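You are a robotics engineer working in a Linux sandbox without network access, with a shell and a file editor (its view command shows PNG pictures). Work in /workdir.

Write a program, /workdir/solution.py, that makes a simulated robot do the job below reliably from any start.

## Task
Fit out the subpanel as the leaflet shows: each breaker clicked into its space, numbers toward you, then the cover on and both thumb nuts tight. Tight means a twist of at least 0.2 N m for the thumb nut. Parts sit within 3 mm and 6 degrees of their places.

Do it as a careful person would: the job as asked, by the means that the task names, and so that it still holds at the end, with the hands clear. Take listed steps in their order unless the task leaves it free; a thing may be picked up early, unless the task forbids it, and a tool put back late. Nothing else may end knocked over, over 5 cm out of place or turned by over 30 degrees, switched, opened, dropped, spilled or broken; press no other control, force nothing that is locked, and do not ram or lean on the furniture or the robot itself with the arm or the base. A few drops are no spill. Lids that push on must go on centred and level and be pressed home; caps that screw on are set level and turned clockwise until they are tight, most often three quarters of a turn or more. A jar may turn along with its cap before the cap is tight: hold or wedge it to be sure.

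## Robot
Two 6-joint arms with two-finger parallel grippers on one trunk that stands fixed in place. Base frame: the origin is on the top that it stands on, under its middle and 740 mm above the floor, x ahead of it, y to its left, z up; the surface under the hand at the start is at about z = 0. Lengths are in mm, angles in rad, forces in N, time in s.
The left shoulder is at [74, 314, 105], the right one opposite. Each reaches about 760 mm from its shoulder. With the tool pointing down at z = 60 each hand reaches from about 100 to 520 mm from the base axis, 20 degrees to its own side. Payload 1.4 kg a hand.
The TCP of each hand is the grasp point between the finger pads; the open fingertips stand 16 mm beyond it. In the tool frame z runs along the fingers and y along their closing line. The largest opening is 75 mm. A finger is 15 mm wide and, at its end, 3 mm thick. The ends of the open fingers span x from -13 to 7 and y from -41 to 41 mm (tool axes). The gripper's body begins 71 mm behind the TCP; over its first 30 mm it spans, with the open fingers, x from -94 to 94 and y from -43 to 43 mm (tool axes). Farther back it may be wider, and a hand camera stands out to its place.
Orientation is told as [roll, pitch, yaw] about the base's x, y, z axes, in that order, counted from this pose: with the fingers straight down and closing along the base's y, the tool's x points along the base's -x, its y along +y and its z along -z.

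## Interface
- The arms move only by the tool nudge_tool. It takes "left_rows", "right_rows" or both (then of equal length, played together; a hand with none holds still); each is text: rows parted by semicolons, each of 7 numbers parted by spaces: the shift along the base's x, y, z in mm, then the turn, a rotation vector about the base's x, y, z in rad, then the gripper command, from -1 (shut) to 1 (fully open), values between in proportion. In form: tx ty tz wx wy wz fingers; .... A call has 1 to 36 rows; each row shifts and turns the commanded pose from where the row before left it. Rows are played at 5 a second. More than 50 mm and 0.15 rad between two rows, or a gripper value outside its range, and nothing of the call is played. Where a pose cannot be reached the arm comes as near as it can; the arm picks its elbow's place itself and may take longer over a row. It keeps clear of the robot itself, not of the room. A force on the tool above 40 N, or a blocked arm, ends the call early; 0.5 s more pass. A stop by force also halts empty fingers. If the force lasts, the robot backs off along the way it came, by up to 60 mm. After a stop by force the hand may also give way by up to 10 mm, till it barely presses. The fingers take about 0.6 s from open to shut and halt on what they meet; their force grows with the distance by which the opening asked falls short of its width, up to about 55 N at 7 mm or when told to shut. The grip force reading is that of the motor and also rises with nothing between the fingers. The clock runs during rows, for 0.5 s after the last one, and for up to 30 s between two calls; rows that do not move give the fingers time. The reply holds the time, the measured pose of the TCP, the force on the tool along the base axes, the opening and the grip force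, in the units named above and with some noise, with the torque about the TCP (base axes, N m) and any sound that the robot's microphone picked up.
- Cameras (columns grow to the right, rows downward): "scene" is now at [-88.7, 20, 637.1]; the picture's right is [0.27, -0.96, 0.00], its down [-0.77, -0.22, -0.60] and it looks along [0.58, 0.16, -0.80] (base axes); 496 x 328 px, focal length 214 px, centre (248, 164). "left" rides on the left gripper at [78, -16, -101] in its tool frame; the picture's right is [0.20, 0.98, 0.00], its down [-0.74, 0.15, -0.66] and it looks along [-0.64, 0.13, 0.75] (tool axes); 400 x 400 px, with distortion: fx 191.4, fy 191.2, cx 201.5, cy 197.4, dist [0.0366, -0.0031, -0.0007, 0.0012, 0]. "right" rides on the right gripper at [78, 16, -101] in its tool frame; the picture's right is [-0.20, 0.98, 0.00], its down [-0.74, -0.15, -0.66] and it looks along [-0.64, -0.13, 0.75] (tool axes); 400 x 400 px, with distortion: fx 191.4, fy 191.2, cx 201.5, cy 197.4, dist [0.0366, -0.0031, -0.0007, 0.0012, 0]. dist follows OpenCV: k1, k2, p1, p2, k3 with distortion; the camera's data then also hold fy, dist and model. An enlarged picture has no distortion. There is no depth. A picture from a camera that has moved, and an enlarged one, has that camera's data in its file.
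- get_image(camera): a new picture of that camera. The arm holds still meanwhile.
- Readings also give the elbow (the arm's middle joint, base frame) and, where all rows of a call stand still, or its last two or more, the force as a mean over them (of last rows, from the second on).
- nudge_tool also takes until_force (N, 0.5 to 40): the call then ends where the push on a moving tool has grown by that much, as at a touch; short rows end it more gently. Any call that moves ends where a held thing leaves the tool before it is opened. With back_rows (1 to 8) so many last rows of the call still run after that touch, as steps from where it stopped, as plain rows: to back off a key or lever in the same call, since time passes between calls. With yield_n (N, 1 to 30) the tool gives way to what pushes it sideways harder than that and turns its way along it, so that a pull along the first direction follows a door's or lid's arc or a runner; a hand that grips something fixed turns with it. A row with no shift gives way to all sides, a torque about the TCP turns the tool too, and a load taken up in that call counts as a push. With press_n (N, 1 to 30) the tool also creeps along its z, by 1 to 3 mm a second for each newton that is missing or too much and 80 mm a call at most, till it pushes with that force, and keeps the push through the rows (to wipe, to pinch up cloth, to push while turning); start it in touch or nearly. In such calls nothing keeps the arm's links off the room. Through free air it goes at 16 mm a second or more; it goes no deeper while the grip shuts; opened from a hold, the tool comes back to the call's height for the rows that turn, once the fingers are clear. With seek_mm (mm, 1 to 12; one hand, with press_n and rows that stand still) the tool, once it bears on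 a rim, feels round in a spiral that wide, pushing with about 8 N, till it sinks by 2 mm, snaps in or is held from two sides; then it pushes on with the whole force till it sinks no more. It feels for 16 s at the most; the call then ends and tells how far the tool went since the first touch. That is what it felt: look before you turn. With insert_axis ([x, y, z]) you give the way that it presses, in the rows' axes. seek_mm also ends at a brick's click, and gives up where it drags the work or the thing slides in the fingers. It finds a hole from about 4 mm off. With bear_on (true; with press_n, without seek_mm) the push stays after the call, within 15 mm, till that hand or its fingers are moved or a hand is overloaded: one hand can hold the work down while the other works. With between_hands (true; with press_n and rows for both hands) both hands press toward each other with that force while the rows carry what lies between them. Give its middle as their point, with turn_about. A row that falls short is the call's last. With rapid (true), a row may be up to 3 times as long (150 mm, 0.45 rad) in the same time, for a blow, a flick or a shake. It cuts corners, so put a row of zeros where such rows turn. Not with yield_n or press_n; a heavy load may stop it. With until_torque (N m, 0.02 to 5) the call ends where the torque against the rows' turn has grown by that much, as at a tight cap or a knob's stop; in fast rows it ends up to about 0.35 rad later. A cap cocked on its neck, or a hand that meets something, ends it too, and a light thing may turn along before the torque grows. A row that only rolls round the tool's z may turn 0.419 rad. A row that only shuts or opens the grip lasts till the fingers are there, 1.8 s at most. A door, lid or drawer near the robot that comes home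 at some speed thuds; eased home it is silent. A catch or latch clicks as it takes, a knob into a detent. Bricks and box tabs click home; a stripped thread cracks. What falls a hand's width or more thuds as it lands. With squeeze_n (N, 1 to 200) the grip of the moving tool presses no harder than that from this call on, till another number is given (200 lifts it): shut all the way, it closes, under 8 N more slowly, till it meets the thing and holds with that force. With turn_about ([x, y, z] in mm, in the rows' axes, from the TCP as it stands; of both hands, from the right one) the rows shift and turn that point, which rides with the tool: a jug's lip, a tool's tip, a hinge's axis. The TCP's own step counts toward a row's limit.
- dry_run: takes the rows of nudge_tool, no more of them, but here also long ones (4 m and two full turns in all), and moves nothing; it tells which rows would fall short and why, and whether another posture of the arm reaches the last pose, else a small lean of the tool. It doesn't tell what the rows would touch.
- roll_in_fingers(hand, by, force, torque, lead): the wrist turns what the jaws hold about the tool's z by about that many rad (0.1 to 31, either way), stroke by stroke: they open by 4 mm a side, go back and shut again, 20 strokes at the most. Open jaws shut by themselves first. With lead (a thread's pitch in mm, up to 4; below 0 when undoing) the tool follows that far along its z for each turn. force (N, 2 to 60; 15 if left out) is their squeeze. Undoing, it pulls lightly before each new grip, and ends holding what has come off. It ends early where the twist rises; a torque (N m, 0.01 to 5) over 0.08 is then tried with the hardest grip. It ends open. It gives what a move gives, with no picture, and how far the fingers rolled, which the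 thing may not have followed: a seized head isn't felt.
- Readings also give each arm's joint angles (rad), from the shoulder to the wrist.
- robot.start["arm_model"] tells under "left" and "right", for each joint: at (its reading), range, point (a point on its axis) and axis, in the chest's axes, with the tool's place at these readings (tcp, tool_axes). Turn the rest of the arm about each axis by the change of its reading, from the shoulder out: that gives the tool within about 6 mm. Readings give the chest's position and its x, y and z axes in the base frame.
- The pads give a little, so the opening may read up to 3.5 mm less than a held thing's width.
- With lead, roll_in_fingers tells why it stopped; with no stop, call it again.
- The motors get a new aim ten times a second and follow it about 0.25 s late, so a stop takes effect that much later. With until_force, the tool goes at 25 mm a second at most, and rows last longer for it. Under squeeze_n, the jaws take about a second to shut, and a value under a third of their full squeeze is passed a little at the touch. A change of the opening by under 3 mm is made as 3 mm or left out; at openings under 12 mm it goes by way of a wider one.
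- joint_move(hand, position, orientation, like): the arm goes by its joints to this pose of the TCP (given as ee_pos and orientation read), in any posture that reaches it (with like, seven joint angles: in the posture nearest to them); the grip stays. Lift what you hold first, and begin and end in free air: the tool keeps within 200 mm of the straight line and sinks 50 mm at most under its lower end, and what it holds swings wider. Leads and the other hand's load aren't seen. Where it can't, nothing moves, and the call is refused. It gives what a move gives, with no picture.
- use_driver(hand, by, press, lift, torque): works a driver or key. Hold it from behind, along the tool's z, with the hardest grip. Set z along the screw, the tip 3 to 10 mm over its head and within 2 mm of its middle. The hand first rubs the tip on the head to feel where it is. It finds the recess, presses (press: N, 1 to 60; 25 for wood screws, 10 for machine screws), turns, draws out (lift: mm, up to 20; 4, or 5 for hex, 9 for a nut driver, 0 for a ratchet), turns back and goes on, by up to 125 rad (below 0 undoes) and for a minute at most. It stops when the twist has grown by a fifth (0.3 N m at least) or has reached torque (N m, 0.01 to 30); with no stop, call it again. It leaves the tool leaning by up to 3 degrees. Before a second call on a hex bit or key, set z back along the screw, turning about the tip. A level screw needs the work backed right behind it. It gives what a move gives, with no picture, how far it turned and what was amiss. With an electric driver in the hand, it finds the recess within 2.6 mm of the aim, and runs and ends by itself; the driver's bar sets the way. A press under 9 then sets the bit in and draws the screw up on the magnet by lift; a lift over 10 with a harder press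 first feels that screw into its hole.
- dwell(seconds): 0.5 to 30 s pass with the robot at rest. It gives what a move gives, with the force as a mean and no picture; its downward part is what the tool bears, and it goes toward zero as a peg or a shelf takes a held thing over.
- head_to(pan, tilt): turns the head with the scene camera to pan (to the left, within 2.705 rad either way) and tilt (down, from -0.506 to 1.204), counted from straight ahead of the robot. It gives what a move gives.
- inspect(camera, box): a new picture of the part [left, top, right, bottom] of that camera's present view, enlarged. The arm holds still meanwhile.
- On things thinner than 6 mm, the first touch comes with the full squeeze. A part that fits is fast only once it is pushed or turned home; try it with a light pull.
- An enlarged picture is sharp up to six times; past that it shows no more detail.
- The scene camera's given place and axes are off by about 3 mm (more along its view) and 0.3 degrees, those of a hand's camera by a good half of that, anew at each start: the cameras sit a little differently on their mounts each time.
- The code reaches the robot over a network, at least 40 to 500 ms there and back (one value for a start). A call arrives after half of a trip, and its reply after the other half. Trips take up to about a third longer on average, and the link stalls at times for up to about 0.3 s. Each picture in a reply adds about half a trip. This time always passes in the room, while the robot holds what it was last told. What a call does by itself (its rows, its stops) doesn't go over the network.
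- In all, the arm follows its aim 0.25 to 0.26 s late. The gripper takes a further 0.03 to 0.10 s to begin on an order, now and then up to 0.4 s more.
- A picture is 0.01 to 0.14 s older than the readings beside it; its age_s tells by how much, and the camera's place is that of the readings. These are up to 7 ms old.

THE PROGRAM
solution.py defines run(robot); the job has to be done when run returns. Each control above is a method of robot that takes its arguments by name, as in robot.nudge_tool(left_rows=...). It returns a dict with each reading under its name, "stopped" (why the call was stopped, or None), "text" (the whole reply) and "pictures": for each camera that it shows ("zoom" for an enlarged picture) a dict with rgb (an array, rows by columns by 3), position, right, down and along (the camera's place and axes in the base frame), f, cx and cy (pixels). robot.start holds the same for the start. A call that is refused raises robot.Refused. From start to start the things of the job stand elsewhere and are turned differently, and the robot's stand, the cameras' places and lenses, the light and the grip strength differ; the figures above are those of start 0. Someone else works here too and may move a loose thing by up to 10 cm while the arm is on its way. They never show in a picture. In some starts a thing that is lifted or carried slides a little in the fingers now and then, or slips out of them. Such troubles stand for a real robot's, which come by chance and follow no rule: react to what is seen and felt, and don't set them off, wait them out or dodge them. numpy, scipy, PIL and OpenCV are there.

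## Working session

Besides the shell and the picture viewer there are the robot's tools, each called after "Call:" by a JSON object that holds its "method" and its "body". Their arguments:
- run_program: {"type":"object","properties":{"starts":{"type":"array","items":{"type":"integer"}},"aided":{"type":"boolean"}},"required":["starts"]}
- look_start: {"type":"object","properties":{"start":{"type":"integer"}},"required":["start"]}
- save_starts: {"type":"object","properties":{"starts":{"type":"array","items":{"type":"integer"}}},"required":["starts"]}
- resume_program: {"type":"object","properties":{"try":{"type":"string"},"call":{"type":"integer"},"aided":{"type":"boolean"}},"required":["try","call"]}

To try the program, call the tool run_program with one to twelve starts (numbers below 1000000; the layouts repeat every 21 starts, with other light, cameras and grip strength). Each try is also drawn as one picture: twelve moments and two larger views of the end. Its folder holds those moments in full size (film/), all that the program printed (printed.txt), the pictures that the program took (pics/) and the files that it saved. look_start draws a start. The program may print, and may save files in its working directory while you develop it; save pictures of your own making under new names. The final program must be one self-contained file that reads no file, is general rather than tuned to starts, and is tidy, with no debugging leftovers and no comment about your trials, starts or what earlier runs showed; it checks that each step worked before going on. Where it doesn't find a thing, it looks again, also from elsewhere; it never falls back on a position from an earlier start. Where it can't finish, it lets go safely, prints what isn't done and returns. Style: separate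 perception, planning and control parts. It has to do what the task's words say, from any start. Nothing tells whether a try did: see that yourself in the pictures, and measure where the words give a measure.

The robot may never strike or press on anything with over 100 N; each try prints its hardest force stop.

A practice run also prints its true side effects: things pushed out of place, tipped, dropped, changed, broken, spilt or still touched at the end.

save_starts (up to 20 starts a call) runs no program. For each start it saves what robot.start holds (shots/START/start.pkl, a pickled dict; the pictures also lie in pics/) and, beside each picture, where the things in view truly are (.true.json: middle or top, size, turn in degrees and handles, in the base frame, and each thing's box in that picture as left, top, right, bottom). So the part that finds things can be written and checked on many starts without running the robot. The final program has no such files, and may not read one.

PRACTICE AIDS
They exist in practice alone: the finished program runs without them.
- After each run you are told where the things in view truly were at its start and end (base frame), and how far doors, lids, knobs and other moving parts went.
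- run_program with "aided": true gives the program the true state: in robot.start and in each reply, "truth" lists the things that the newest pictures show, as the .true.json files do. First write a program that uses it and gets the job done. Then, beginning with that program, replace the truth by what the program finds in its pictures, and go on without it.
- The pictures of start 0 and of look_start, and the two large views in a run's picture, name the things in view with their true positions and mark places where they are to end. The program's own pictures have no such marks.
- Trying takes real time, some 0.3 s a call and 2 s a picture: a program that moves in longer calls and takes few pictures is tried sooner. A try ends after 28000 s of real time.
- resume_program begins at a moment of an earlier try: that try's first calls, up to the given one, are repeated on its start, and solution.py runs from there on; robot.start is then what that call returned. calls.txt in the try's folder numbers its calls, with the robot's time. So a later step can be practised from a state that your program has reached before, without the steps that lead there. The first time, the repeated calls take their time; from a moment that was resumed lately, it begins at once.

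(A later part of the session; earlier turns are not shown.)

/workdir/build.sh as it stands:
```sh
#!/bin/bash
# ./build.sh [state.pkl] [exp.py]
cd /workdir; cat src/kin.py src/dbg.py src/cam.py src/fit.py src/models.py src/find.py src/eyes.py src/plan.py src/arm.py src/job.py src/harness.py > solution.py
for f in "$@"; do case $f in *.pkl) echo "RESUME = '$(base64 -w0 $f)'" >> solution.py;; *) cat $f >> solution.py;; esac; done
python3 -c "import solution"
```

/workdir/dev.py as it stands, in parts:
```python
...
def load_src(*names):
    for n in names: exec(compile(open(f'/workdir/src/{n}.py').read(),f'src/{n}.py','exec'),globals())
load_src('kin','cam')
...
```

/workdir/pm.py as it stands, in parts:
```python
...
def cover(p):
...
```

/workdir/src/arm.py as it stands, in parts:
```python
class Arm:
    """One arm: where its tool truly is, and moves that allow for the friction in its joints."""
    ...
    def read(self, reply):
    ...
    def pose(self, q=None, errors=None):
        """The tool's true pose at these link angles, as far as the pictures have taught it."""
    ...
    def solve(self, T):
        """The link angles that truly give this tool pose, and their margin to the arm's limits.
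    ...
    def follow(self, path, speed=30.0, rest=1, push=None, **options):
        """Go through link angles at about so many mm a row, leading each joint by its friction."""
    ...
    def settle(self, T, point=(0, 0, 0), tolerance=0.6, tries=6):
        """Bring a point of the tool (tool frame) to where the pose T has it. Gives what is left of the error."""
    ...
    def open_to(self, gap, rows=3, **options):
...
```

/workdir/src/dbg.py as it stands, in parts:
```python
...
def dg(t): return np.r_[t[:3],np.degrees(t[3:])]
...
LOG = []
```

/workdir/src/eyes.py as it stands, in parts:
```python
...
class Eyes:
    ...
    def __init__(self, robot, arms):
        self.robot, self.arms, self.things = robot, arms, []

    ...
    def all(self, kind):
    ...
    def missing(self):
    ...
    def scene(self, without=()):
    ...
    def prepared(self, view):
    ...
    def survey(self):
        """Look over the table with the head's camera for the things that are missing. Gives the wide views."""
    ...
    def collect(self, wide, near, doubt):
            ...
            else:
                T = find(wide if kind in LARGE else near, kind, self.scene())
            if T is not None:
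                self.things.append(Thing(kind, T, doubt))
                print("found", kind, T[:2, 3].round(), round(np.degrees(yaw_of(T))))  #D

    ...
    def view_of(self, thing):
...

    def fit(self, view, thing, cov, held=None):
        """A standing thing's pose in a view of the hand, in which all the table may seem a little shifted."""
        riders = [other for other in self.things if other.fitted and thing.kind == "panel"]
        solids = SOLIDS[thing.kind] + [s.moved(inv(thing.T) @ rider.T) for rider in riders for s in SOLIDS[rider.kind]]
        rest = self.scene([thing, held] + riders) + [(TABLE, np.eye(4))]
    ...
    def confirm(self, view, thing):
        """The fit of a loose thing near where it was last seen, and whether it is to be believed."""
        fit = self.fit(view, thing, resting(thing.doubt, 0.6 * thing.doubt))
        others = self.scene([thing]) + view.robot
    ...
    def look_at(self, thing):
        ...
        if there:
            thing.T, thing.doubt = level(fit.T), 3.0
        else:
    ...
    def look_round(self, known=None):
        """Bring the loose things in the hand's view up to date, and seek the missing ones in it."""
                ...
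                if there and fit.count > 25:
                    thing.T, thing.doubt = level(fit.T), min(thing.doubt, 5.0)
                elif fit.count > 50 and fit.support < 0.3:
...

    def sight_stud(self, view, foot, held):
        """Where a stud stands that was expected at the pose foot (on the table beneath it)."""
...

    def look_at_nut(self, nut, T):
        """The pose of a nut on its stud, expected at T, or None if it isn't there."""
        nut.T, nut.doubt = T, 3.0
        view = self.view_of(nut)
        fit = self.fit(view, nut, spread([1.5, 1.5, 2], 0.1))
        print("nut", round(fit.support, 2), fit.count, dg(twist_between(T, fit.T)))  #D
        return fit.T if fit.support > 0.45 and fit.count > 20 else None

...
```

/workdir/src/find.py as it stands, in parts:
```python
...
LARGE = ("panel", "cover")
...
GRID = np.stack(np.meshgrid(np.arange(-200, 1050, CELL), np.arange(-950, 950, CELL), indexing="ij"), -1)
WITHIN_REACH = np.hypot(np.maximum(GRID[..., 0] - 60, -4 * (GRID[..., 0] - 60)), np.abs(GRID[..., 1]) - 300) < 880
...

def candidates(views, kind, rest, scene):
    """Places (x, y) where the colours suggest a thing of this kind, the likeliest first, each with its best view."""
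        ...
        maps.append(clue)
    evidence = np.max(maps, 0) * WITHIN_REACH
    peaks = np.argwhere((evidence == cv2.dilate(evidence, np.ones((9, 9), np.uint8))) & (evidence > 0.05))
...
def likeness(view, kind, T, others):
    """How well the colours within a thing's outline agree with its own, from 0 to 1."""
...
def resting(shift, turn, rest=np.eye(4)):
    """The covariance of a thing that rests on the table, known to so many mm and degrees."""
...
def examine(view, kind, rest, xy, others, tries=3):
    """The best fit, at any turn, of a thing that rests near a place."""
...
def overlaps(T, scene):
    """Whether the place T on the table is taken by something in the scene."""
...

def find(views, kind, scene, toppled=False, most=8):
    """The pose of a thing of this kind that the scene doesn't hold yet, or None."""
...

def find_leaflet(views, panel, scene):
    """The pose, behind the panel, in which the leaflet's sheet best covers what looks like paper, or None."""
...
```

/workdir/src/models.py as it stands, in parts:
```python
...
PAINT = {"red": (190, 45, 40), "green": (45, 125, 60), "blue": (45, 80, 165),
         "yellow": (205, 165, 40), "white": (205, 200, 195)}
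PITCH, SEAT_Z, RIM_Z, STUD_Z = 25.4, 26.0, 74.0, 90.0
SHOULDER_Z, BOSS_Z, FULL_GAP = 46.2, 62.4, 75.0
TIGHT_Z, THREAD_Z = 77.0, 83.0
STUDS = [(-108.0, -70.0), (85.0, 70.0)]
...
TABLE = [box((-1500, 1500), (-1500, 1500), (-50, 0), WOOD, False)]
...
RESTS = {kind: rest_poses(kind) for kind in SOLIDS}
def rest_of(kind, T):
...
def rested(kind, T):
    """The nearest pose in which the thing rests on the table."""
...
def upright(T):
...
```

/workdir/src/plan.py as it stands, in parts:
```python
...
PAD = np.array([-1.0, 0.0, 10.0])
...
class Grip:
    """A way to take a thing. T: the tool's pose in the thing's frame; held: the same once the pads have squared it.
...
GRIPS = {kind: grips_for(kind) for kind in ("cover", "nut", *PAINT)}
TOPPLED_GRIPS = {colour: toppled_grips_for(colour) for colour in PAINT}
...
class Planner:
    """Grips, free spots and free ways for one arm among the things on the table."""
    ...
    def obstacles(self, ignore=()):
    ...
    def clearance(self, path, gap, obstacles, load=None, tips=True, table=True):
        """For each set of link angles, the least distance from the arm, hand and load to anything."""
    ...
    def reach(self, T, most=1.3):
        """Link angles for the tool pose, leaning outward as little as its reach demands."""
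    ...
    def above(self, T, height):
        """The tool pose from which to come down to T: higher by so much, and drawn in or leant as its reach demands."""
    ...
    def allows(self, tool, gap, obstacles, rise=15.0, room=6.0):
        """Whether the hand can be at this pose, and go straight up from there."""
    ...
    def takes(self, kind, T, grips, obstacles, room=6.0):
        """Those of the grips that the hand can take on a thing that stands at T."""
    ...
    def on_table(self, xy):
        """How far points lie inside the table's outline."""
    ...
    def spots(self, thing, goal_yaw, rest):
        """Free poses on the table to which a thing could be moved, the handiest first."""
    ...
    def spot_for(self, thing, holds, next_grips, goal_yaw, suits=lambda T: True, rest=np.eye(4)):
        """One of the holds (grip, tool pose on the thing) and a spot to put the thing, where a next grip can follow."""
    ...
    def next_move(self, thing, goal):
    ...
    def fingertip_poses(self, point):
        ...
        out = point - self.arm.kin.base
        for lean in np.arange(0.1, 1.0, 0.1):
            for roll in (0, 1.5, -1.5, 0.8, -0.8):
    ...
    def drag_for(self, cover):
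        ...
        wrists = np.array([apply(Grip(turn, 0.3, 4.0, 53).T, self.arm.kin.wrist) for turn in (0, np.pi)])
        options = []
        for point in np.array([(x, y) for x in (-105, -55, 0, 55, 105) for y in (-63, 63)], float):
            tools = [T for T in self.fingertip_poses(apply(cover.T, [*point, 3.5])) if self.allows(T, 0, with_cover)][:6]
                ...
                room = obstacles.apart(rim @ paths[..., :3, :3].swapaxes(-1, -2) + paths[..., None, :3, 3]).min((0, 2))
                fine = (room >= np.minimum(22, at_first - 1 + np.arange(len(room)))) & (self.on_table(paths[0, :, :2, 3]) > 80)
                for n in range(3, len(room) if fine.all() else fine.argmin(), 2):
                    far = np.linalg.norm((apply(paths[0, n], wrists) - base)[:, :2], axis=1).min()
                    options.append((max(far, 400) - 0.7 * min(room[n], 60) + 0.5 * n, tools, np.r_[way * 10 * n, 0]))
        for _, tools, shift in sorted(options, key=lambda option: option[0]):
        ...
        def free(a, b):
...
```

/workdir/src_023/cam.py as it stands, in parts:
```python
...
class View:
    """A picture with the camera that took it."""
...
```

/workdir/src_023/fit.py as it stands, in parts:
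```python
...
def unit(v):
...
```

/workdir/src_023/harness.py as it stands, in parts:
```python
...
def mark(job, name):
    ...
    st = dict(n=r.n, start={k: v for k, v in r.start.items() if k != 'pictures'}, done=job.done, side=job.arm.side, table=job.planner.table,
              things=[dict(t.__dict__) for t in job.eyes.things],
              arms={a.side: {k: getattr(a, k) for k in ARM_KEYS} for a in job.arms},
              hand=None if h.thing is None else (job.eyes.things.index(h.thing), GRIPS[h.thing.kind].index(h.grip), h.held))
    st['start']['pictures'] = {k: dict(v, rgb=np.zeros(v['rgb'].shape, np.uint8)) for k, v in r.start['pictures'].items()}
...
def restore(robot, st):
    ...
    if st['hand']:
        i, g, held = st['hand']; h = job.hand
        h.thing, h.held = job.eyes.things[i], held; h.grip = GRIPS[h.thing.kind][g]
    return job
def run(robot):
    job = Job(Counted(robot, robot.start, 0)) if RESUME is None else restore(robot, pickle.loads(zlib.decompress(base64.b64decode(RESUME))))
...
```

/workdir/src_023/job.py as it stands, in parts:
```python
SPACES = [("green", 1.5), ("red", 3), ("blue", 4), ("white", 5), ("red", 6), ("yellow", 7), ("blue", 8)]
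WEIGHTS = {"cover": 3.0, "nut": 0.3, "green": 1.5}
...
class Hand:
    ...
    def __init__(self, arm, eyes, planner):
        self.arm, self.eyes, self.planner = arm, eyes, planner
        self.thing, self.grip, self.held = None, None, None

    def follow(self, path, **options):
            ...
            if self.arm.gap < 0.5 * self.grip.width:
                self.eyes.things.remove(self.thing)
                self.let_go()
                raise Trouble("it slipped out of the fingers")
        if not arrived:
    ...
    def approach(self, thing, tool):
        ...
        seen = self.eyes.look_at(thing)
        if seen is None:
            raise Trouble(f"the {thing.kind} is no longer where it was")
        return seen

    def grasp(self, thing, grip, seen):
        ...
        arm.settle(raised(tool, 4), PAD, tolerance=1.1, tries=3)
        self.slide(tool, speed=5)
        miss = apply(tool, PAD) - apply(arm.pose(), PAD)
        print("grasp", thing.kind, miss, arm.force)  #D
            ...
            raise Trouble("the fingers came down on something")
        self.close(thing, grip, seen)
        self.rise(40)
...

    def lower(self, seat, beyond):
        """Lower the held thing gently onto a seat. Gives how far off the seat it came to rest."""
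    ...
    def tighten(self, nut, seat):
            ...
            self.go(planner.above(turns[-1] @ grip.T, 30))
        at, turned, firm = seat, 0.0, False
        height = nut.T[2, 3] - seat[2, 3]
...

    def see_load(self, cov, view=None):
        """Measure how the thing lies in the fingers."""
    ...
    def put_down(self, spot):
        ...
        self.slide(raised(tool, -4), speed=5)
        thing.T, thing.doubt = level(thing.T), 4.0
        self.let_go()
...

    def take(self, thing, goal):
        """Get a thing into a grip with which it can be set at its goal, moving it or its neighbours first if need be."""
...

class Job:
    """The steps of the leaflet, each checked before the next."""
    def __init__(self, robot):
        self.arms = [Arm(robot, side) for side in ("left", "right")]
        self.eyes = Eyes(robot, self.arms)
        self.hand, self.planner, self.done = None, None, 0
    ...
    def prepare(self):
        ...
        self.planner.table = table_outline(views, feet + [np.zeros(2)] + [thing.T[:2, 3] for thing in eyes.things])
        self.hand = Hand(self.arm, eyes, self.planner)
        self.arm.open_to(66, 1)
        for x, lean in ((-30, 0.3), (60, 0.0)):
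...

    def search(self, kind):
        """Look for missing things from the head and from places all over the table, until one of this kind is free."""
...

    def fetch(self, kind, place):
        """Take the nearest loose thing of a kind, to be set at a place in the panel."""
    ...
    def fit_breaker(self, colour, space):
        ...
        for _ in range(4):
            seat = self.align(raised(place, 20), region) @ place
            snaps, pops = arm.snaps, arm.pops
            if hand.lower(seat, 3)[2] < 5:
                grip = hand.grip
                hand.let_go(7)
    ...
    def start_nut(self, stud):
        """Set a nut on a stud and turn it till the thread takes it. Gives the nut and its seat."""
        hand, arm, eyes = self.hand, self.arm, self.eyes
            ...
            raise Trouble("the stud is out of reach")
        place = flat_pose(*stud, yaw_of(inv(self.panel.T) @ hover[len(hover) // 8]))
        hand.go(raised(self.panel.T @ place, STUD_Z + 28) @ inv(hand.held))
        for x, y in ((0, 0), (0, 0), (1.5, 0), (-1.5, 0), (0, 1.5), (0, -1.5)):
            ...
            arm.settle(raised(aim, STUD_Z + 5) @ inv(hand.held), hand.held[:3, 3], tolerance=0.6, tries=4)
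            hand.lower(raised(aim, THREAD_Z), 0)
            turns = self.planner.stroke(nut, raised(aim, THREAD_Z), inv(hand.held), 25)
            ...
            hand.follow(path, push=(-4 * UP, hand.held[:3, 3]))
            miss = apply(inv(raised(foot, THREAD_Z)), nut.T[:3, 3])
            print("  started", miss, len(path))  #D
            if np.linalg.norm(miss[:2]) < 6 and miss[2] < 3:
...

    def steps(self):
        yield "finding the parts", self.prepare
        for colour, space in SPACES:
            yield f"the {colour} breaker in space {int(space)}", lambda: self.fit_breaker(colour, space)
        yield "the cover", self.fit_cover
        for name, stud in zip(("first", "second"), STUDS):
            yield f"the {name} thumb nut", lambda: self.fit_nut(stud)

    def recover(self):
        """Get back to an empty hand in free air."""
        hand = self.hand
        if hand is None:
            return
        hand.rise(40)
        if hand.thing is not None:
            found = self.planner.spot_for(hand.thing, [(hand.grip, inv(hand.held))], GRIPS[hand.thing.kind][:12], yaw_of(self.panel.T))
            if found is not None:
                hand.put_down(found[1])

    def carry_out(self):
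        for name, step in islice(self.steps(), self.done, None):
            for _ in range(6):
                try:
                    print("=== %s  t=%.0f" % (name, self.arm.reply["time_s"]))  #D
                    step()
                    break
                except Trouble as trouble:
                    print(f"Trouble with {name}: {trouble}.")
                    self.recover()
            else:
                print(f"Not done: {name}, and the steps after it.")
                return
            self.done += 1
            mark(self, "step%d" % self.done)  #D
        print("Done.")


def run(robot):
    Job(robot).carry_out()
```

View /workdir/pics/m.png

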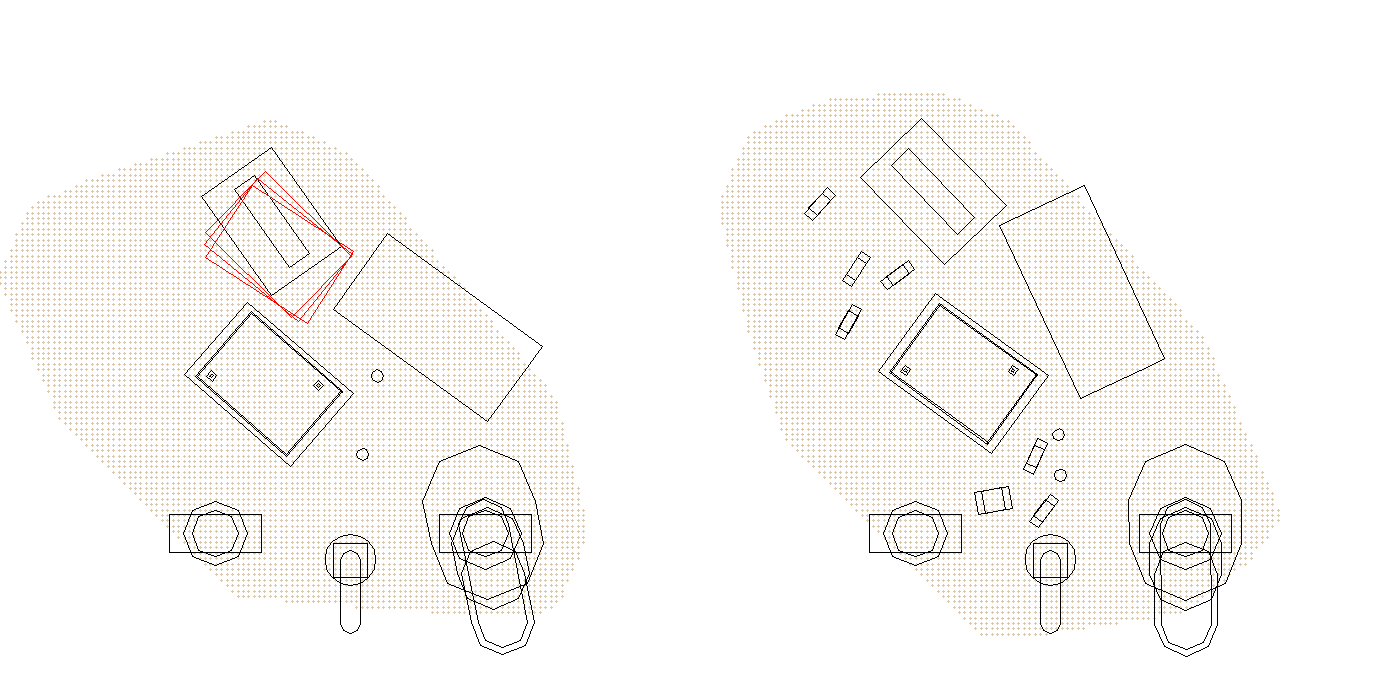

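```bash
cd /workdir && python3 - <<'E'
def sub(f,a,b,n=1):
    s=open(f).read(); assert s.count(a)>=1,(f,a); open(f,'w').write(s.replace(a,b) if n==0 else s.replace(a,b,n))
P='src/plan.py'
sub(P,'''        options = []
        for point in np.array''','''        haven, options = (self.spots(cover, yaw_of(cover.T), np.eye(4)) or [pose(None, base)])[0], []
        for point in np.array''')
sub(P,'''                    options.append((max(far, 400) - 0.7 * min(room[n], 60) + 0.5 * n, tools, np.r_[way * 10 * n, 0]))''','''                    far = max(far, 400) + 0.5 * np.linalg.norm((paths[0, n] - haven)[:2, 3])
                    options.append((far - 0.7 * min(room[n], 60) + 0.5 * n, tools, np.r_[way * 10 * n, 0]))''')
E
cat > t8.py <<'E'
from t5 import *
arm,pl,th,P=setup(4); t=[t for t in th if t.kind=='yellow'][0]
th[:]=[x for x in th if x.kind not in PAINT or x is t]; arm.least_bend=0.03
ob=pl.obstacles([t]); out=unit((t.T[:3,3]-arm.kin.base)*[1,1,0])
def deficit(g):
    for d in range(0,60,2):
        if next(pl.takes('yellow',pose(None,-out*d)@t.T,[g],ob),None): return d
    return 99
res=sorted(((deficit(g),desc(g),g.T[:3,3].round()) for g in GRIPS['yellow'] if abs(g.T[2,2])<.6),key=lambda r:r[0]); print(res[:6])
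more=[Grip(turn,lean,floor,24,(0,y),sk) for turn in (np.pi/2,-np.pi/2) for lean in (1.0,1.1,1.15,1.2,1.25,1.3) for sk in (.5,-.5,.7,-.7,.9,-.9) for y,floor in ((18,50),(-18,50),(20,54),(-20,54),(32,36),(-32,36),(36,36),(-36,36))]
res=sorted(((deficit(g),desc(g),g.T[:3,3].round(),g.opening) for g in more),key=lambda r:r[0]); print(res[:8])
print(arm.kin.upper,arm.kin.fore,arm.kin.neck,arm.kin.wrist,arm.kin.shoulder)
E
python3 t8.py; (for s in 18 0 1 4 8 11 19; do echo $s; done | OMP_NUM_THREADS=1 xargs -P 2 -n 1 python3 t5.py | sort -n | sed 's/ .*|cov/ cov/')
```

```text
[(36, 'B1.1s0.7', array([  6., -19.,  59.])), (36, 'A1.1s0.3', array([ 9., -3., 59.])), (42, 'B1.1s0.7', array([ 6., -7., 61.])), (44, 'A1.1s0.2', array([ 9., -2., 59.])), (46, 'B1.1s0.7', array([  6., -19.,  60.])), (46, 'B1.0s0.7', array([  6., -32.,  43.]))]
[(14, 'B1.2s0.9', array([  8., -26.,  65.]), 75.0), (22, 'B1.2s0.9', array([  7., -24.,  62.]), 75.0), (22, 'B1.2s0.9', array([  7., -26.,  66.]), 75.0), (24, 'B1.2s0.7', array([  6., -27.,  65.]), 75.0), (32, 'B1.1s0.9', array([  7., -24.,  62.]), 75.0), (32, 'B1.1s0.9', array([  7., -26.,  66.]), 75.0), (32, 'B1.2s0.7', array([  6., -25.,  62.]), 75.0), (32, 'B1.2s0.7', array([  6., -27.,  66.]), 75.0)]
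264.01051040049924 252.23855682465154 74.07246153107087 [ -44.    -0.  -166.3] [ 20.  104.9]
0 cov drag210/0.8 A0.6 A0.2|nut A0.2|nut A0.2
1 cov drag210/0.9 drag210/0.3 A0.2|nut A0.2|nut A0.2
4 cov drag110/0.8 drag210/0.8 drag210/0.5 A0.5 A0.4|nut A0.2|nut A0.2
8 cov drag210/0.8 drag210/0.3 A0.4|nut B0.2|nut A0.2
11 cov drag210/0.8 drag210/0.9 A0.5 A0.2|nut A0.2|nut A0.2
18 cov drag70/0.5 drag30/0.7 drag30/0.8 drag30/0.8 drag30/0.3 drag30/0.8|nut A0.2|nut A0.3
19 cov drag210/0.9 drag210/0.5 A0.5 A0.2|nut A0.2|nut A0.2
```

```bash
cd /workdir
sed -i 's/for lean in np.arange(0.1, 1.0, 0.1):/for lean in np.arange(0.1, 1.15, 0.1):/; s/fine = (room >= np.minimum(22, at_first/fine = (room >= np.minimum(16, at_first/' src/plan.py; python3 t9.py;  (for s in 18 0 1 4 8 11 19 3 6; do echo $s; done | OMP_NUM_THREADS=1 xargs -P 2 -n 1 python3 t5.py | sort -n | sed 's/ .*|cov/ cov/')
```

```text
[ 56.1 -59. ] [ 54.4 202.8   0. ]
[101.8 -64.4] [-148.5  148.5    0. ]
[101.7 -59.3] [-202.8   54.4    0. ]
0 cov drag210/0.8 A0.6 A0.2|nut A0.2|nut A0.2
1 cov drag210/0.9 drag210/0.7 A0.2|nut A0.2|nut A0.2
3 cov drag210/0.9 A0.6 A0.2|nut A0.2|nut B0.5 A0.2
4 cov drag70/0.9 drag210/0.8 drag210/0.7 A0.6 A0.4|nut A0.2|nut A0.2
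6 cov drag210/0.9 A0.7 A0.2|nut A0.2|nut A0.2
8 cov drag210/0.8 drag210/0.3 A0.4|nut B0.2|nut A0.2
11 cov drag210/0.8 drag210/0.3 A0.5 A0.2|nut A0.2|nut A0.2
18 cov drag210/0.8 drag210/0.7 A0.6 A0.2|nut A0.2|nut A0.3
19 cov drag210/0.9 drag210/0.8 A0.5 A0.2|nut A0.2|nut A0.2
```

```bash
cd /workdir && grep -h -B1 "started" runs/02[13]_*/printed.txt | grep -v "^--" | cut -c1-90; cat > edit.py <<'E'
def sub(f,a,b,n=1):
    f='/workdir/src/'+f+'.py'; s=open(f).read(); assert s.count(a)>=1,(f,a); open(f,'w').write(s.replace(a,b) if n==0 else s.replace(a,b,n))
def between(f,a,b,new):
    f='/workdir/src/'+f+'.py'; s=open(f).read(); i=s.index(a); j=s.index(b,i) if b else len(s); open(f,'w').write(s[:i]+new+s[j:])
E
python3 - <<'E'
from edit import *
# ---- find: area mask, early end
sub('find','def candidates(views, kind, rest, scene):','def candidates(views, kind, rest, scene, area):')
sub('find','evidence = np.max(maps, 0) * WITHIN_REACH','evidence = np.max(maps, 0) * area')
between('find','def find(views','def find_leaflet','''def find(views, kind, scene, area):
    """The pose of a thing of this kind, within an area of the grid, that the scene doesn't hold yet, or None."""
    best, merit = None, 0.0
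    for rest in RESTS[kind][:2] + RESTS[kind][3:4]:
        for xy, view in islice(candidates(views, kind, rest, scene, area), 8 if upright(rest) else 3):
            others = scene + view.robot + [(TABLE, np.eye(4))]
            fit = examine(view, kind, rest, xy, others)
            if fit is not None and fit.count > (60 if kind in LARGE else 9) and not overlaps(fit.T, scene):
                alike = likeness(view, kind, fit.T, others)
                LOG.append((kind, xy, fit.T[:3, 3], fit.T[2, :3], round(fit.support, 2), fit.count, round(alike, 2)))  #D
                worth = fit.support + alike / 2 - 0.08 * (not upright(rest))
                if fit.support > 0.5 and alike > 0.3 and worth > merit:
                    best, merit = fit.T, worth
            if merit > 0.95:
                return rested(kind, best)
    return None if best is None else rested(kind, best)


''')
# ---- eyes
sub('eyes','self.robot, self.arms, self.things = robot, arms, []','self.robot, self.arms, self.things, self.area = robot, arms, [], WITHIN_REACH')
sub('eyes','T = find(wide if kind in LARGE else near, kind, self.scene())','T = find(wide if kind in LARGE else near, kind, self.scene(), self.area)')
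sub('eyes','round(np.degrees(yaw_of(T))))  #D','round(np.degrees(yaw_of(T))), "" if upright(T) else T[2, :3])  #D')
sub('eyes','resting(thing.doubt, 0.6 * thing.doubt))','resting(thing.doubt, 0.6 * thing.doubt, rest_of(thing.kind, thing.T)))')
sub('eyes','thing.T, thing.doubt = level(fit.T), 3.0','thing.T, thing.doubt = rested(thing.kind, fit.T), 3.0')
sub('eyes','thing.T, thing.doubt = level(fit.T), min(thing.doubt, 5.0)','thing.T, thing.doubt = rested(thing.kind, fit.T), min(thing.doubt, 5.0)')
sub('eyes','''    def fit(self, view, thing, cov, held=None):
        """A standing thing's pose in a view of the hand, in which all the table may seem a little shifted."""
        riders = [other for other in self.things if other.fitted and thing.kind == "panel"]
''','''    def fit(self, view, thing, cov, held=None):
        """A resting thing's pose in a view of the hand, in which all the table may seem a little shifted."""
        riders = [other for other in self.things if other.fitted and thing.kind == "panel"]
''')
sub('eyes','''    def sight_stud(self''','''    def track_panel(self):
        """Look with the head whether the panel has been moved, and if so take note of it."""
        panel = self.all("panel")[0]
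        self.robot.head_to(pan=float(np.arctan2(panel.T[1, 3], panel.T[0, 3] + 90)), tilt=0.95)
        view = self.prepared(View(self.robot.get_image(camera="scene")["pictures"]["scene"]))
        fit = max((self.fit(view, panel, resting(shift, shift / 4)) for shift in (2, 25, 50)), key=lambda fit: fit.support)
        print("track panel", round(fit.support, 2), fit.count, dg(twist_between(panel.T, fit.T)))  #D
        if fit.support > 0.5 and np.abs(twist_between(panel.T, fit.T) * [1, 1, 0, 0, 0, 150]).max() > 8:
            move = level(fit.T) @ inv(panel.T)
            for thing in self.things:
                thing.T = move @ thing.T if thing is panel or thing.fitted else thing.T

    def sight_stud(self''')
sub('eyes','''    def look_at_nut(self, nut, T):
        """The pose of a nut on its stud, expected at T, or None if it isn't there."""
        nut.T, nut.doubt = T, 3.0
        view = self.view_of(nut)
        fit = self.fit(view, nut, spread([1.5, 1.5, 2], 0.1))
        print("nut", round(fit.support, 2), fit.count, dg(twist_between(T, fit.T)))  #D
''','''    def look_at_nut(self, nut, T):
        """The pose of a nut on its stud, expected at T, or None if it isn't there."""
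        nut.T, nut.doubt = T, 3.0
        view = self.view_of(nut)
        fit = self.fit(view, nut, spread([1.5, 1.5, 2], 0.1))
        print("nut", round(fit.support, 2), fit.count, dg(twist_between(T, fit.T)))  #D
''')
# ---- hand
sub('job','''        self.thing, self.grip, self.held = None, None, None
''','''        self.thing, self.grip, self.held, self.origin, self.lost = None, None, None, None, None
''')
sub('job','''                self.eyes.things.remove(self.thing)
                self.let_go()
''','''                self.lost = self.thing
                self.eyes.things.remove(self.thing)
                self.let_go()
''')
between('job','''        self.slide(tool, speed=5)
        miss = apply(tool, PAD)''','''        self.close(thing, grip, seen)''','''        for _ in range(2):
            self.slide(tool, speed=5)
            miss = apply(tool, PAD) - apply(arm.pose(), PAD)
            print("grasp", thing.kind, miss, arm.force)  #D
            if miss[2] > -4:
                break
        else:
            raise Trouble("the fingers came down on something")
        self.origin = rested(thing.kind, seen)
''')
sub('job','''    def lower(self, seat, beyond):''','''    def holds_well(self):
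        """Whether the thing still lies in the fingers about as it was meant to."""
        off = apply(inv(self.held), PAD) - apply(self.grip.held, PAD)
        print("  off", off, dg(twist_between(self.grip.held, inv(self.held)))[3:])  #D
        turned = np.linalg.norm(twist_between(self.grip.held, inv(self.held))[3:])
        return self.thing.kind == "nut" or turned < 0.3 and (self.thing.kind == "cover" or off[0] > -3.5 and off[2] < 7)

    def lower(self, seat, beyond):''')
between('job','''        at, turned, firm = seat, 0.0, False''','''    def see_load(self''','''        at, turned, firm, jams = seat, 0.0, False, 0
        height = nut.T[2, 3] - seat[2, 3]

        def stroke():
            return [arm.solve(pose(None, (at[:3, 3] - seat[:3, 3]) * [1, 1, 0]) @ T @ grip.T)[0] for T in turns]

        def grasp_at(q):
            arm.settle(arm.pose(q), PAD, tolerance=2.0, tries=2)
            arm.open_to(0, 2)
            return abs(arm.gap - grip.width) < 3.5

        for count in range(int(75 / (0.1 * len(turns)))):
            self.follow([q for q in stroke()[::-1] if q[5] > arm.q[5]] or stroke()[:1])
            if count % 3 == 0 or firm:
                at = self.eyes.look_at_nut(nut, raised(seat, max(height - turned / (2 * np.pi), 0)))
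                if at is None:
                    self.eyes.things.remove(nut)
                    raise Trouble("the nut isn't on its stud")
            if firm and at[2, 3] < seat[2, 3] + 2.5:
                nut.T = seat
                return self.rise(45)
            if firm:
                print("  jammed")  #D
                jams, firm = jams + 1, False
                if jams > 3:
                    raise Trouble("the nut jams above its seat")
                while turned > -2:
                    self.follow(stroke())
                    if grasp_at(stroke()[-1]):
                        arm.follow(stroke()[::-1], speed=15, push=(2 * UP, PAD))
                    print("  undone", arm.gap, apply(inv(seat) @ arm.pose(), PAD))  #D
                    turned -= 0.1 * len(turns)
                    self.let_go(44 - arm.gap)
                turned, height = 0.0, THREAD_Z - TIGHT_Z
            if grasp_at(stroke()[0]):
                start = arm.q[5]
                firm = self.twist(stroke(), 0.33 if turned < 45 else 0.24, 3.0 * (turned < 4))
                turned += start - arm.q[5]
                print("  stroke", count, "%.1f" % turned, firm, arm.gap, apply(inv(seat) @ arm.pose(), PAD))  #D
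            self.let_go(44 - arm.gap)
        raise Trouble("the nut doesn't come tight")

''')
sub('job','thing.T, thing.doubt = level(thing.T), 4.0','thing.T, thing.doubt, thing.failed = rested(thing.kind, thing.T), 4.0, []')
between('job','''    def take(self, thing, goal):''','''class Job:''','''    def put_away(self):
        """Put the held thing down wherever there is room for it."""
        thing, holds = self.thing, [(self.grip, inv(self.held))]
        for rest in RESTS[thing.kind]:
            grips = (GRIPS if upright(rest) else TOPPLED_GRIPS)[thing.kind][:24]
            found = self.planner.spot_for(thing, holds, grips, yaw_of(self.origin), rest=rest)
            if found is not None:
                return self.put_down(found[1])
        self.put_down(self.origin)

    def choose(self, thing, goal):
        """The next move toward holding a thing, stretching the arm only if nothing else will do. None: drag it."""
        for self.arm.least_bend in (Arm.EASY_BEND, Arm.STRETCHED):
            move = self.planner.next_move(thing, goal)
            if move is not None or thing.kind == "cover" and self.planner.drag_for(thing) is not None:
                return move
        for other in self.eyes.things:
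            other.failed = []
        raise Trouble(f"the {thing.kind} is out of reach")

    def take(self, thing, goal):
        """Get a thing into a grip with which it can be set at its goal, moving it or its neighbours first if need be."""
        planner, looked, seen = self.planner, None, None
        for _ in range(16):
            if thing not in self.eyes.things:
                raise Trouble(f"the {thing.kind} is no longer where it was")
            move = self.choose(thing, goal)
            if move is None:
                self.drag(thing)
                continue
            item, grip, spot = move
            tool = item.T @ grip.T
            print("move", item.kind, desc(grip), None if spot is None else spot[:3, 3], "!" * (self.arm.least_bend < 0.1))  #D
            offset = twist_between(planner.above(tool, 55), self.arm.pose())
            if self.arm.opening != grip.opening:
                self.arm.open_to(grip.opening, 1)
            item.failed.append(grip)
            if looked is not item or np.linalg.norm(offset[:3]) > 20 or np.linalg.norm(offset[3:]) > 0.25:
                looked, seen = item, self.approach(item, tool)
                item.failed.pop()
                continue
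            self.grasp(item, grip, seen)
            if spot is None and self.holds_well():
                return
            spot, looked = self.origin if spot is None else spot, None
            if planner.allows(spot @ inv(self.held), grip.opening, planner.obstacles([item])):
                self.put_down(spot)
            else:
                self.put_away()
        raise Trouble(f"no good grip on the {thing.kind}")


''')
sub('job','''        self.hand = Hand(self.arm, eyes, self.planner)
''','''        eyes.area = WITHIN_REACH & (self.planner.on_table(GRID) > -30)
        self.hand = Hand(self.arm, eyes, self.planner)
''')
between('job','''    def search(self, kind):''','''    def fetch(self''','''    def look_from_above(self, point):
        """Look round with the hand from over a point of the table, if it can get there."""
        base, out = self.arm.kin.base, (point - self.arm.kin.base) * [1, 1, 0]
        at = base + unit(out) * np.clip(np.linalg.norm(out) - 60, 230, 520) + UP * 170
        tool = pose(rot(UP * np.arctan2(out[1], out[0])) @ TOOL_DOWN, at)
        q = self.planner.reach(tool)
        if q is not None and self.planner.clearance(q, FULL_GAP, self.planner.obstacles())[0] > 15:
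            self.hand.go(tool)
            self.eyes.look_round()

    def search(self, kind):
        """Look for missing things from the head and from places all over the table, until one of this kind is free."""
        eyes, lost = self.eyes, self.hand.lost
        places = apply(self.panel.T, [(x, y, 0) for x in (250, -250, 430, -430, 0) for y in (0, -190, 170)])
        places = [None if lost is None else lost.T[:3, 3], *places[self.planner.on_table(places[:, :2]) > 20]]
        for count, place in enumerate(places):
            if any(not thing.fitted for thing in eyes.all(kind)):
                return
            if place is not None:
                self.look_from_above(place)
            if count % 3 == 0 and kind in eyes.missing():
                eyes.survey()
        raise Trouble(f"no {kind} is in sight")

''')
sub('job','''        if seen is None:
            raise Trouble("the panel isn't where it was")
''','''        if seen is None:
            self.eyes.track_panel()
            raise Trouble("the panel isn't where it was")
''')
sub('job','''            seat = self.align(raised(place, 20), region) @ place
''','''            seat = self.align(raised(place, 20), region) @ place
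            if not hand.holds_well():
                raise Trouble("it has slid in the fingers")
''')
between('job','''        place = flat_pose(*stud, yaw_of(inv(self.panel.T) @ hover[len(hover) // 8]))''','''        hand.go(raised(self.panel.T @ place, STUD_Z + 28)''','''        place = flat_pose(*stud, yaw_of(inv(self.panel.T) @ hover[len(hover) // 2]))
''')
between('job','''            hand.lower(raised(aim, THREAD_Z), 0)''','''            miss = apply(inv(raised(foot''','''            if hand.lower(raised(aim, THREAD_Z), 0)[2] > 3:
                turns = self.planner.stroke(nut, raised(aim, THREAD_Z), inv(hand.held), 25)[::-1]
                path = [q for q in (arm.solve(T @ inv(hand.held))[0] for T in turns) if q[5] > arm.q[5] + 0.05]
                hand.follow(path or [arm.q], push=(-4 * UP, hand.held[:3, 3]))
''')
sub('job','print("  started", miss, len(path))','print("  started", miss)')
sub('job','"""Set a nut on a stud and turn it till the thread takes it. Gives the nut and its seat."""','"""Set a nut on a stud; if it rests on the stud\'s end, turn it backward till it drops. Gives the nut."""')
between('job','''    def recover(self):''','''def run(robot)''','''    def recover(self):
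        """Get back to an empty hand in free air."""
        for _ in range(3 if self.hand is not None else 0):
            try:
                self.hand.rise(40)
                if self.hand.thing is not None:
                    self.hand.put_away()
                return
            except (Trouble, self.robot.Refused) as trouble:
                print(f"Trouble with freeing the hand: {trouble}.")

    def attempt(self, name, step):
        """Try a step a few times. Gives whether it worked."""
        for _ in range(7):
            try:
                print("=== %s  t=%.0f" % (name, self.arm.reply["time_s"]))  #D
                step()
                return True
            except (Trouble, self.robot.Refused) as trouble:
                print(f"Trouble with {name}: {trouble}.")
                self.recover()
        return False

    def withdraw(self):
        """Leave the hand open and high above the table."""
        if self.hand is not None:
            try:
                if self.hand.thing is not None:
                    self.hand.slide(raised(self.arm.pose(), -self.hand.thing.T[2, 3]), speed=5, until_force=10)
            except Trouble:
                pass
            self.hand.let_go()
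            self.attempt("clearing the hand", lambda: self.hand.rise(90))

    def carry_out(self):
        steps = list(self.steps())
        while self.done < len(steps) and self.attempt(*steps[self.done]):
            self.done += 1
            mark(self, "step%d" % self.done)  #D
        self.withdraw()
        print("Not done: " + ", ".join(name for name, _ in steps[self.done:]) + "." if steps[self.done:] else "Done.")


''')
between('job','''    def steps(self):''','''    def recover(self''','''    def steps(self):
        yield "finding the parts", self.prepare
        for colour, space in SPACES:
            yield f"the {colour} breaker in space {int(space)}", partial(self.fit_breaker, colour, space)
        yield "the cover", self.fit_cover
        for name, stud in zip(("first", "second"), STUDS):
            yield f"the {name} thumb nut", partial(self.fit_nut, stud)

''')
sub('job','SPACES = [','from functools import partial\nSPACES = [')
sub('job','''        self.arms = [Arm(robot, side) for side in ("left", "right")]
''','''        self.robot, self.arms = robot, [Arm(robot, side) for side in ("left", "right")]
''')
sub('harness','GRIPS[h.thing.kind].index(h.grip), h.held))','dict(h.grip.__dict__), h.held, h.origin))')
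sub('harness',"things=[dict(t.__dict__) for t in job.eyes.things]","things=[dict(t.__dict__, failed=[]) for t in job.eyes.things]")
between('harness',"        i, g, held = st['hand']","    return job","""        i, g, held, *o = st['hand']; h = job.hand
        h.thing, h.held = job.eyes.things[i], held; h.origin = o[0] if o else h.thing.T
        h.grip = Grip(0, 0, 0, 0); h.grip.__dict__.update(g if isinstance(g, dict) else GRIPS[h.thing.kind][0].__dict__)
    job.eyes.area = WITHIN_REACH & (job.planner.on_table(GRID) > -30)
""")
E
./build.sh runs/023_start17/state_nut_started_378.pkl
```

```text
  down [ 0.2 -0.1 -0.4 -0.1 -0.2  0. ] [1.2 0.1 1.1]
  started [ 2.3  2.6 -1.6] 32
  down [ 0.3 -0.2  4.8  0.   0.   0. ] [ 0.9 -1.9  6.6]
  started [ 1.6 -0.7 -3.1] 32
  down [-1.9  0.5  6.5 -0.2 -0.8  0.1] [ 2.2 -0.8  7.1]
  started [ 0.  -0.9 -2.8] 32
  down [-0.3  0.  -1.7 -0.1  0.   0. ] [1.3 0.8 3.8]
  started [-0.7 -1.7 -2.7] 31
  down [ 0.2  0.2  0.2 -0.2  0.   0.1] [-0.5  0.1  1.7]
  started [ 2.4  0.9 -3.8] 29
  down [ 0.2 -0.4  3.4  0.2  0.2  0.1] [5.1 1.6 1.8]
  started [ 1.2  0.9 -0.9] 30
  down [-0.1  0.2  0.   0.1 -0.  -0. ] [-0.8 -1.7  3.9]
  started [1.4 3.4 0.3] 27
```

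Call:
{"method": "resume_program", "body": {"try": "023_start17", "call": 378}}

```text
start 17: the program ran to its end; ended at 3622 s after 1151 calls; force stops 1, the hardest at 40 N; side effects: none; picture: runs/027_start17/film.png
truly, at the start (base frame, mm): kitchen subpanel middle [379.0, -281.0, 45.0], turned -45.0 degrees; panel cover middle [311.0, 127.0, 11.0], turned -38.0 degrees; green double breaker middle [503.0, -521.0, 36.0], turned -36.0 degrees; red breaker middle [155.0, -176.0, 36.0], turned -50.0 degrees; blue breaker middle [729.0, -447.0, 36.0], turned -63.0 degrees; white breaker middle [165.0, -49.0, 36.0], turned -45.0 degrees; red breaker middle [495.0, -425.0, 36.0], turned -44.0 degrees; yellow breaker middle [67.0, -120.0, 36.0], turned -23.0 degrees; blue breaker middle [126.0, 34.0, 36.0], turned -15.0 degrees; thumb nut middle [586.0, -283.0, 8.0], turned -11.0 degrees; thumb nut middle [540.0, -445.0, 8.0], turned -15.0 degrees; subpanel leaflet middle [671.0, -58.0, 133.0], turned -39.0 degrees
truly, at the end (base frame, mm): kitchen subpanel middle [378.0, -279.0, 45.0], turned -45.0 degrees; panel cover middle [379.0, -280.0, 85.0], turned -45.0 degrees; green double breaker middle [325.0, -225.0, 62.0], turned -45.0 degrees; red breaker middle [351.0, -252.0, 62.0], turned -45.0 degrees; white breaker middle [387.0, -288.0, 62.0], turned -46.0 degrees; red breaker middle [405.0, -306.0, 62.0], turned -46.0 degrees; blue breaker middle [369.0, -270.0, 62.0], turned -46.0 degrees; thumb nut middle [252.0, -252.0, 91.0], turned -137.0 degrees; subpanel leaflet middle [671.0, -58.0, 133.0], turned -39.0 degrees
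e readings are from after the stop)'}
Trouble with the first thumb nut: the arm was stopped.
=== the first thumb nut  t=2767
nut 0.79 274 [-3.   0.2  6.3  0.2  0.3  0. ]
  stroke 0 3.4 False 24.7 [-1.9  0.3 12.7]
  stroke 1 6.9 False 24.1 [-2.1  0.3 13.2]
  stroke 2 10.3 False 24.1 [-2.8  0.6 12.3]
nut 0.75 283 [-3.1  0.4  6.1  0.1  0.2 -0.1]
  stroke 3 13.8 False 24.7 [-2.8  0.8 11.8]
  stroke 4 17.2 False 24.8 [-1.3 -0.  12.1]
  stroke 5 20.6 False 24.1 [-2.5  0.7 12.3]
nut 0.76 283 [-2.5  0.3  6.3  0.1  0.3 -0.1]
  stroke 6 24.1 False 24.1 [-2.7  0.4 12.2]
  stroke 7 27.5 False 24.4 [-3.9  0.6 11.8]
  stroke 8 30.9 False 24.8 [-2.4  0.2 12.2]
nut 0.79 281 [-2.4  0.2  6.1 -0.1  0.4 -0. ]
  stroke 9 34.4 False 24.4 [-2.2  0.3 13. ]
  stroke 10 37.8 False 23.9 [-1.8  0.5 12.1]
  stroke 11 41.2 False 24.3 [-2.1  0.5 12.7]
nut 0.81 273 [-2.7  0.3  6.1  0.1  0.3  0. ]
  stroke 12 44.7 False 24.8 [-1.7  0.3 12.3]
  stroke 13 48.1 False 24.7 [-1.6  0.5 12.5]
  stroke 14 51.5 False 24.1 [-1.3  0.4 12.2]
nut 0.82 270 [-2.5  0.3  6.1  0.   0.3 -0. ]
  stroke 15 55.0 False 24.3 [-1.7  0.7 12.1]
  stroke 16 58.4 False 24.8 [-2.2  0.7 12.5]
  stroke 17 61.9 False 24.7 [-2.1  0.9 11.8]
Trouble with the first thumb nut: the nut doesn't come tight.
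=== the first thumb nut  t=3192
nut 0.79 269 [-2.9  0.3  6.3 -0.1  0.4  0.1]
  stroke 0 3.5 False 24.1 [-3.2  1.1 12.8]
  stroke 1 6.9 False 24.3 [-3.8  1.4 12.5]
  stroke 2 10.3 False 24.7 [-2.9  1.2 13.5]
nut 0.78 270 [-2.6  0.6  6.1  0.1  0.3  0. ]
  stroke 3 13.8 False 24.8 [-2.8  0.9 14.3]
  stroke 4 17.2 False 24.1 [-2.6  1.1 15.2]
  stroke 5 20.7 False 24.1 [-3.3  1.5 15.9]
nut 0.78 262 [-2.9  0.4  6.   0.1  0.4  0.1]
  stroke 6 24.1 False 24.7 [-2.7  0.9 14.5]
  stroke 7 27.6 False 24.8 [-3.3  0.5 15. ]
  stroke 8 31.0 False 24.4 [-3.1  1.2 14.5]
nut 0.78 270 [-2.9  0.7  6.1  0.1  0.3  0. ]
  stroke 9 34.5 False 23.9 [-3.3  1.2 14.6]
  stroke 10 37.9 False 24.4 [-3.   1.1 13.9]
  stroke 11 41.4 False 24.8 [-2.7  1.3 13.8]
nut 0.76 257 [-2.6  0.5  6.  -0.   0.1 -0.1]
  stroke 12 44.8 False 24.8 [-2.   1.1 13.2]
  stroke 13 48.3 False 24.3 [-2.4  1.3 13.2]
  stroke 14 51.7 False 24.1 [-2.   1.2 12.9]
nut 0.79 264 [-3.   0.8  6.1  0.1  0.3  0. ]
  stroke 15 55.1 False 24.6 [-1.7  1.4 13.5]
  stroke 16 58.6 False 24.8 [-1.4  1.  12.9]
  stroke 17 62.1 False 24.4 [-1.8  1.  12.5]
Trouble with the first thumb nut: the nut doesn't come tight.
=== clearing the hand  t=3621
Not done: the first thumb nut, the second thumb nut.
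```

```bash
cd /workdir; head -60 runs/027_start17/printed.txt | cut -c1-230; grep -n "REPLY\|Trouble\|jammed" runs/027_start17/printed.txt | cut -c1-260 | sed -n 1,30p
```

```text
=== the first thumb nut  t=545
nut 0.72 260 [-1.  -0.3  0.2  0.1  0.3 -0. ]
  stroke 0 0.2 True 24.1 [ 0.1  0.9 12.6]
nut 0.7 249 [-0.1 -0.7  0.2  0.1  0.3 -0. ]
  jammed
  undone 23.9 [ 0.2 -0.5 11.5]
  stroke 1 3.4 False 23.9 [-0.3 -1.6 11.6]
  stroke 2 6.9 False 24.4 [-0.3 -1.7 11. ]
nut 0.73 262 [-1.1 -0.6  1.2  0.1  0.5 -0. ]
  stroke 3 10.3 False 24.8 [-0.4 -1.1 12.4]
  stroke 4 13.7 False 24.7 [ 0.8 -1.3 11.6]
  stroke 5 17.2 False 24.1 [-0.3 -1.  11.5]
nut 0.72 273 [-1.  -0.4  3.2  0.2  0.4 -0. ]
  stroke 6 20.6 False 24.3 [-0.8 -1.4 11.5]
  stroke 7 24.0 False 24.7 [-0.4 -1.3 12.4]
  stroke 8 27.5 False 24.7 [-0.2 -1.1 13.1]
nut 0.7 279 [-1.1 -0.5  4.8  0.2  0.3 -0.1]
  stroke 9 30.9 False 24.1 [-1.1 -0.5 13.2]
  stroke 10 34.3 False 24.3 [-1.  -1.2 13.4]
  stroke 11 37.8 False 24.6 [-0.2 -0.9 13.6]
nut 0.78 279 [-0.8 -0.5  6.3  0.2  0.4 -0. ]
  stroke 12 41.2 False 24.8 [-0.3 -1.2 13.1]
  stroke 13 44.6 False 24.2 [-0.1 -1.  13. ]
  stroke 14 48.1 False 24.1 [ 0.2 -1.5 13.3]
nut 0.78 280 [-0.9 -0.7  6.3  0.2  0.4 -0. ]
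  stroke 15 51.5 False 24.4 [-0.7 -1.6 12.9]
  stroke 16 55.0 False 24.8 [-0.3 -1.6 13.6]
  stroke 17 58.4 False 24.7 [-0.2 -1.1 14.4]
Trouble with the first thumb nut: the nut doesn't come tight.
=== the first thumb nut  t=1002
nut 0.75 256 [-1.5 -0.1  6.1  0.2  0.4  0.1]
  stroke 0 3.4 False 24.3 [-1.2 -0.6 13.6]
  stroke 1 6.9 False 24.1 [-1.  -0.5 14.6]
  stroke 2 10.3 False 24.4 [-0.8 -0.7 14. ]
nut 0.76 274 [-1.3 -0.6  6.1 -0.   0.3 -0. ]
  stroke 3 13.8 False 24.8 [ 0.5 -0.9 15.2]
  stroke 4 17.2 False 24.6 [-1.  -0.9 14.1]
  stroke 5 20.6 False 24.1 [-0.7 -0.6 14.8]
nut 0.8 280 [-1.  -0.4  6.3  0.1  0.3 -0. ]
  stroke 6 24.1 False 24.1 [-1.5 -0.8 13.9]
  stroke 7 24.4 True 24.1 [ 0.6  1.  13.9]
nut 0.72 263 [-1.1 -0.4  6.4  0.1  0.5  0. ]
  jammed
  undone 24.1 [ 0.4 -0.6 12.2]
  undone 24.1 [ 0.1 -0.7 11.6]
  undone 24.6 [ 0.3 -0.6 11.2]
  undone 25.0 [-0.8 -0.  12.1]
  undone 24.6 [ 0.1 -0.3 11.3]
  undone 24.1 [-0.4  0.2 11.2]
  undone 24.1 [-0.1 -0.8 11.8]
  stroke 8 3.4 False 24.1 [-3.1 -0.1 12.3]
nut 0.75 223 [-0.9 -0.3 -2.7  0.2  0.5  0.1]
  stroke 9 6.9 False 24.1 [-1.2 -1.  10.5]
  stroke 10 10.3 False 24.2 [ 0.  -1.1 11.1]
  stroke 11 13.7 False 24.6 [-0.4 -0.7 11.7]
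nut 0.74 267 [-0.9 -0.4  0.8  0.2  0.4  0.1]
  stroke 12 17.1 False 25.0 [-0.4 -1.  14.3]
   REPLY {'right hand out of reach, approached as far as the arm can': "row 1 (row 1: the arm can't take that pose from this posture; short by 0.0 mm and 0.052 rad)"}
  stroke 13 20.6 False 24.4 [-1.2 -0.8 14.4]
  stroke 14 24.0 False 24.1 [-2.7 -2.2 13.5]
5:  jammed
29:Trouble with the first thumb nut: the nut doesn't come tight.
43:  jammed
58:   REPLY {'right hand out of reach, approached as far as the arm can': "row 1 (row 1: the arm can't take that pose from this posture; short by 0.0 mm and 0.052 rad)"}
64:  jammed
74:Trouble with the first thumb nut: the nut doesn't come tight.
100:Trouble with the first thumb nut: the nut doesn't come tight.
126:Trouble with the first thumb nut: the nut doesn't come tight.
128:   REPLY {'stopped': 'stopped in row 4 (right hand): the force on the tool passed its limit at 40 N (the readings are from after the stop)'}
129:Trouble with the first thumb nut: the arm was stopped.
155:Trouble with the first thumb nut: the nut doesn't come tight.
181:Trouble with the first thumb nut: the nut doesn't come tight.
```

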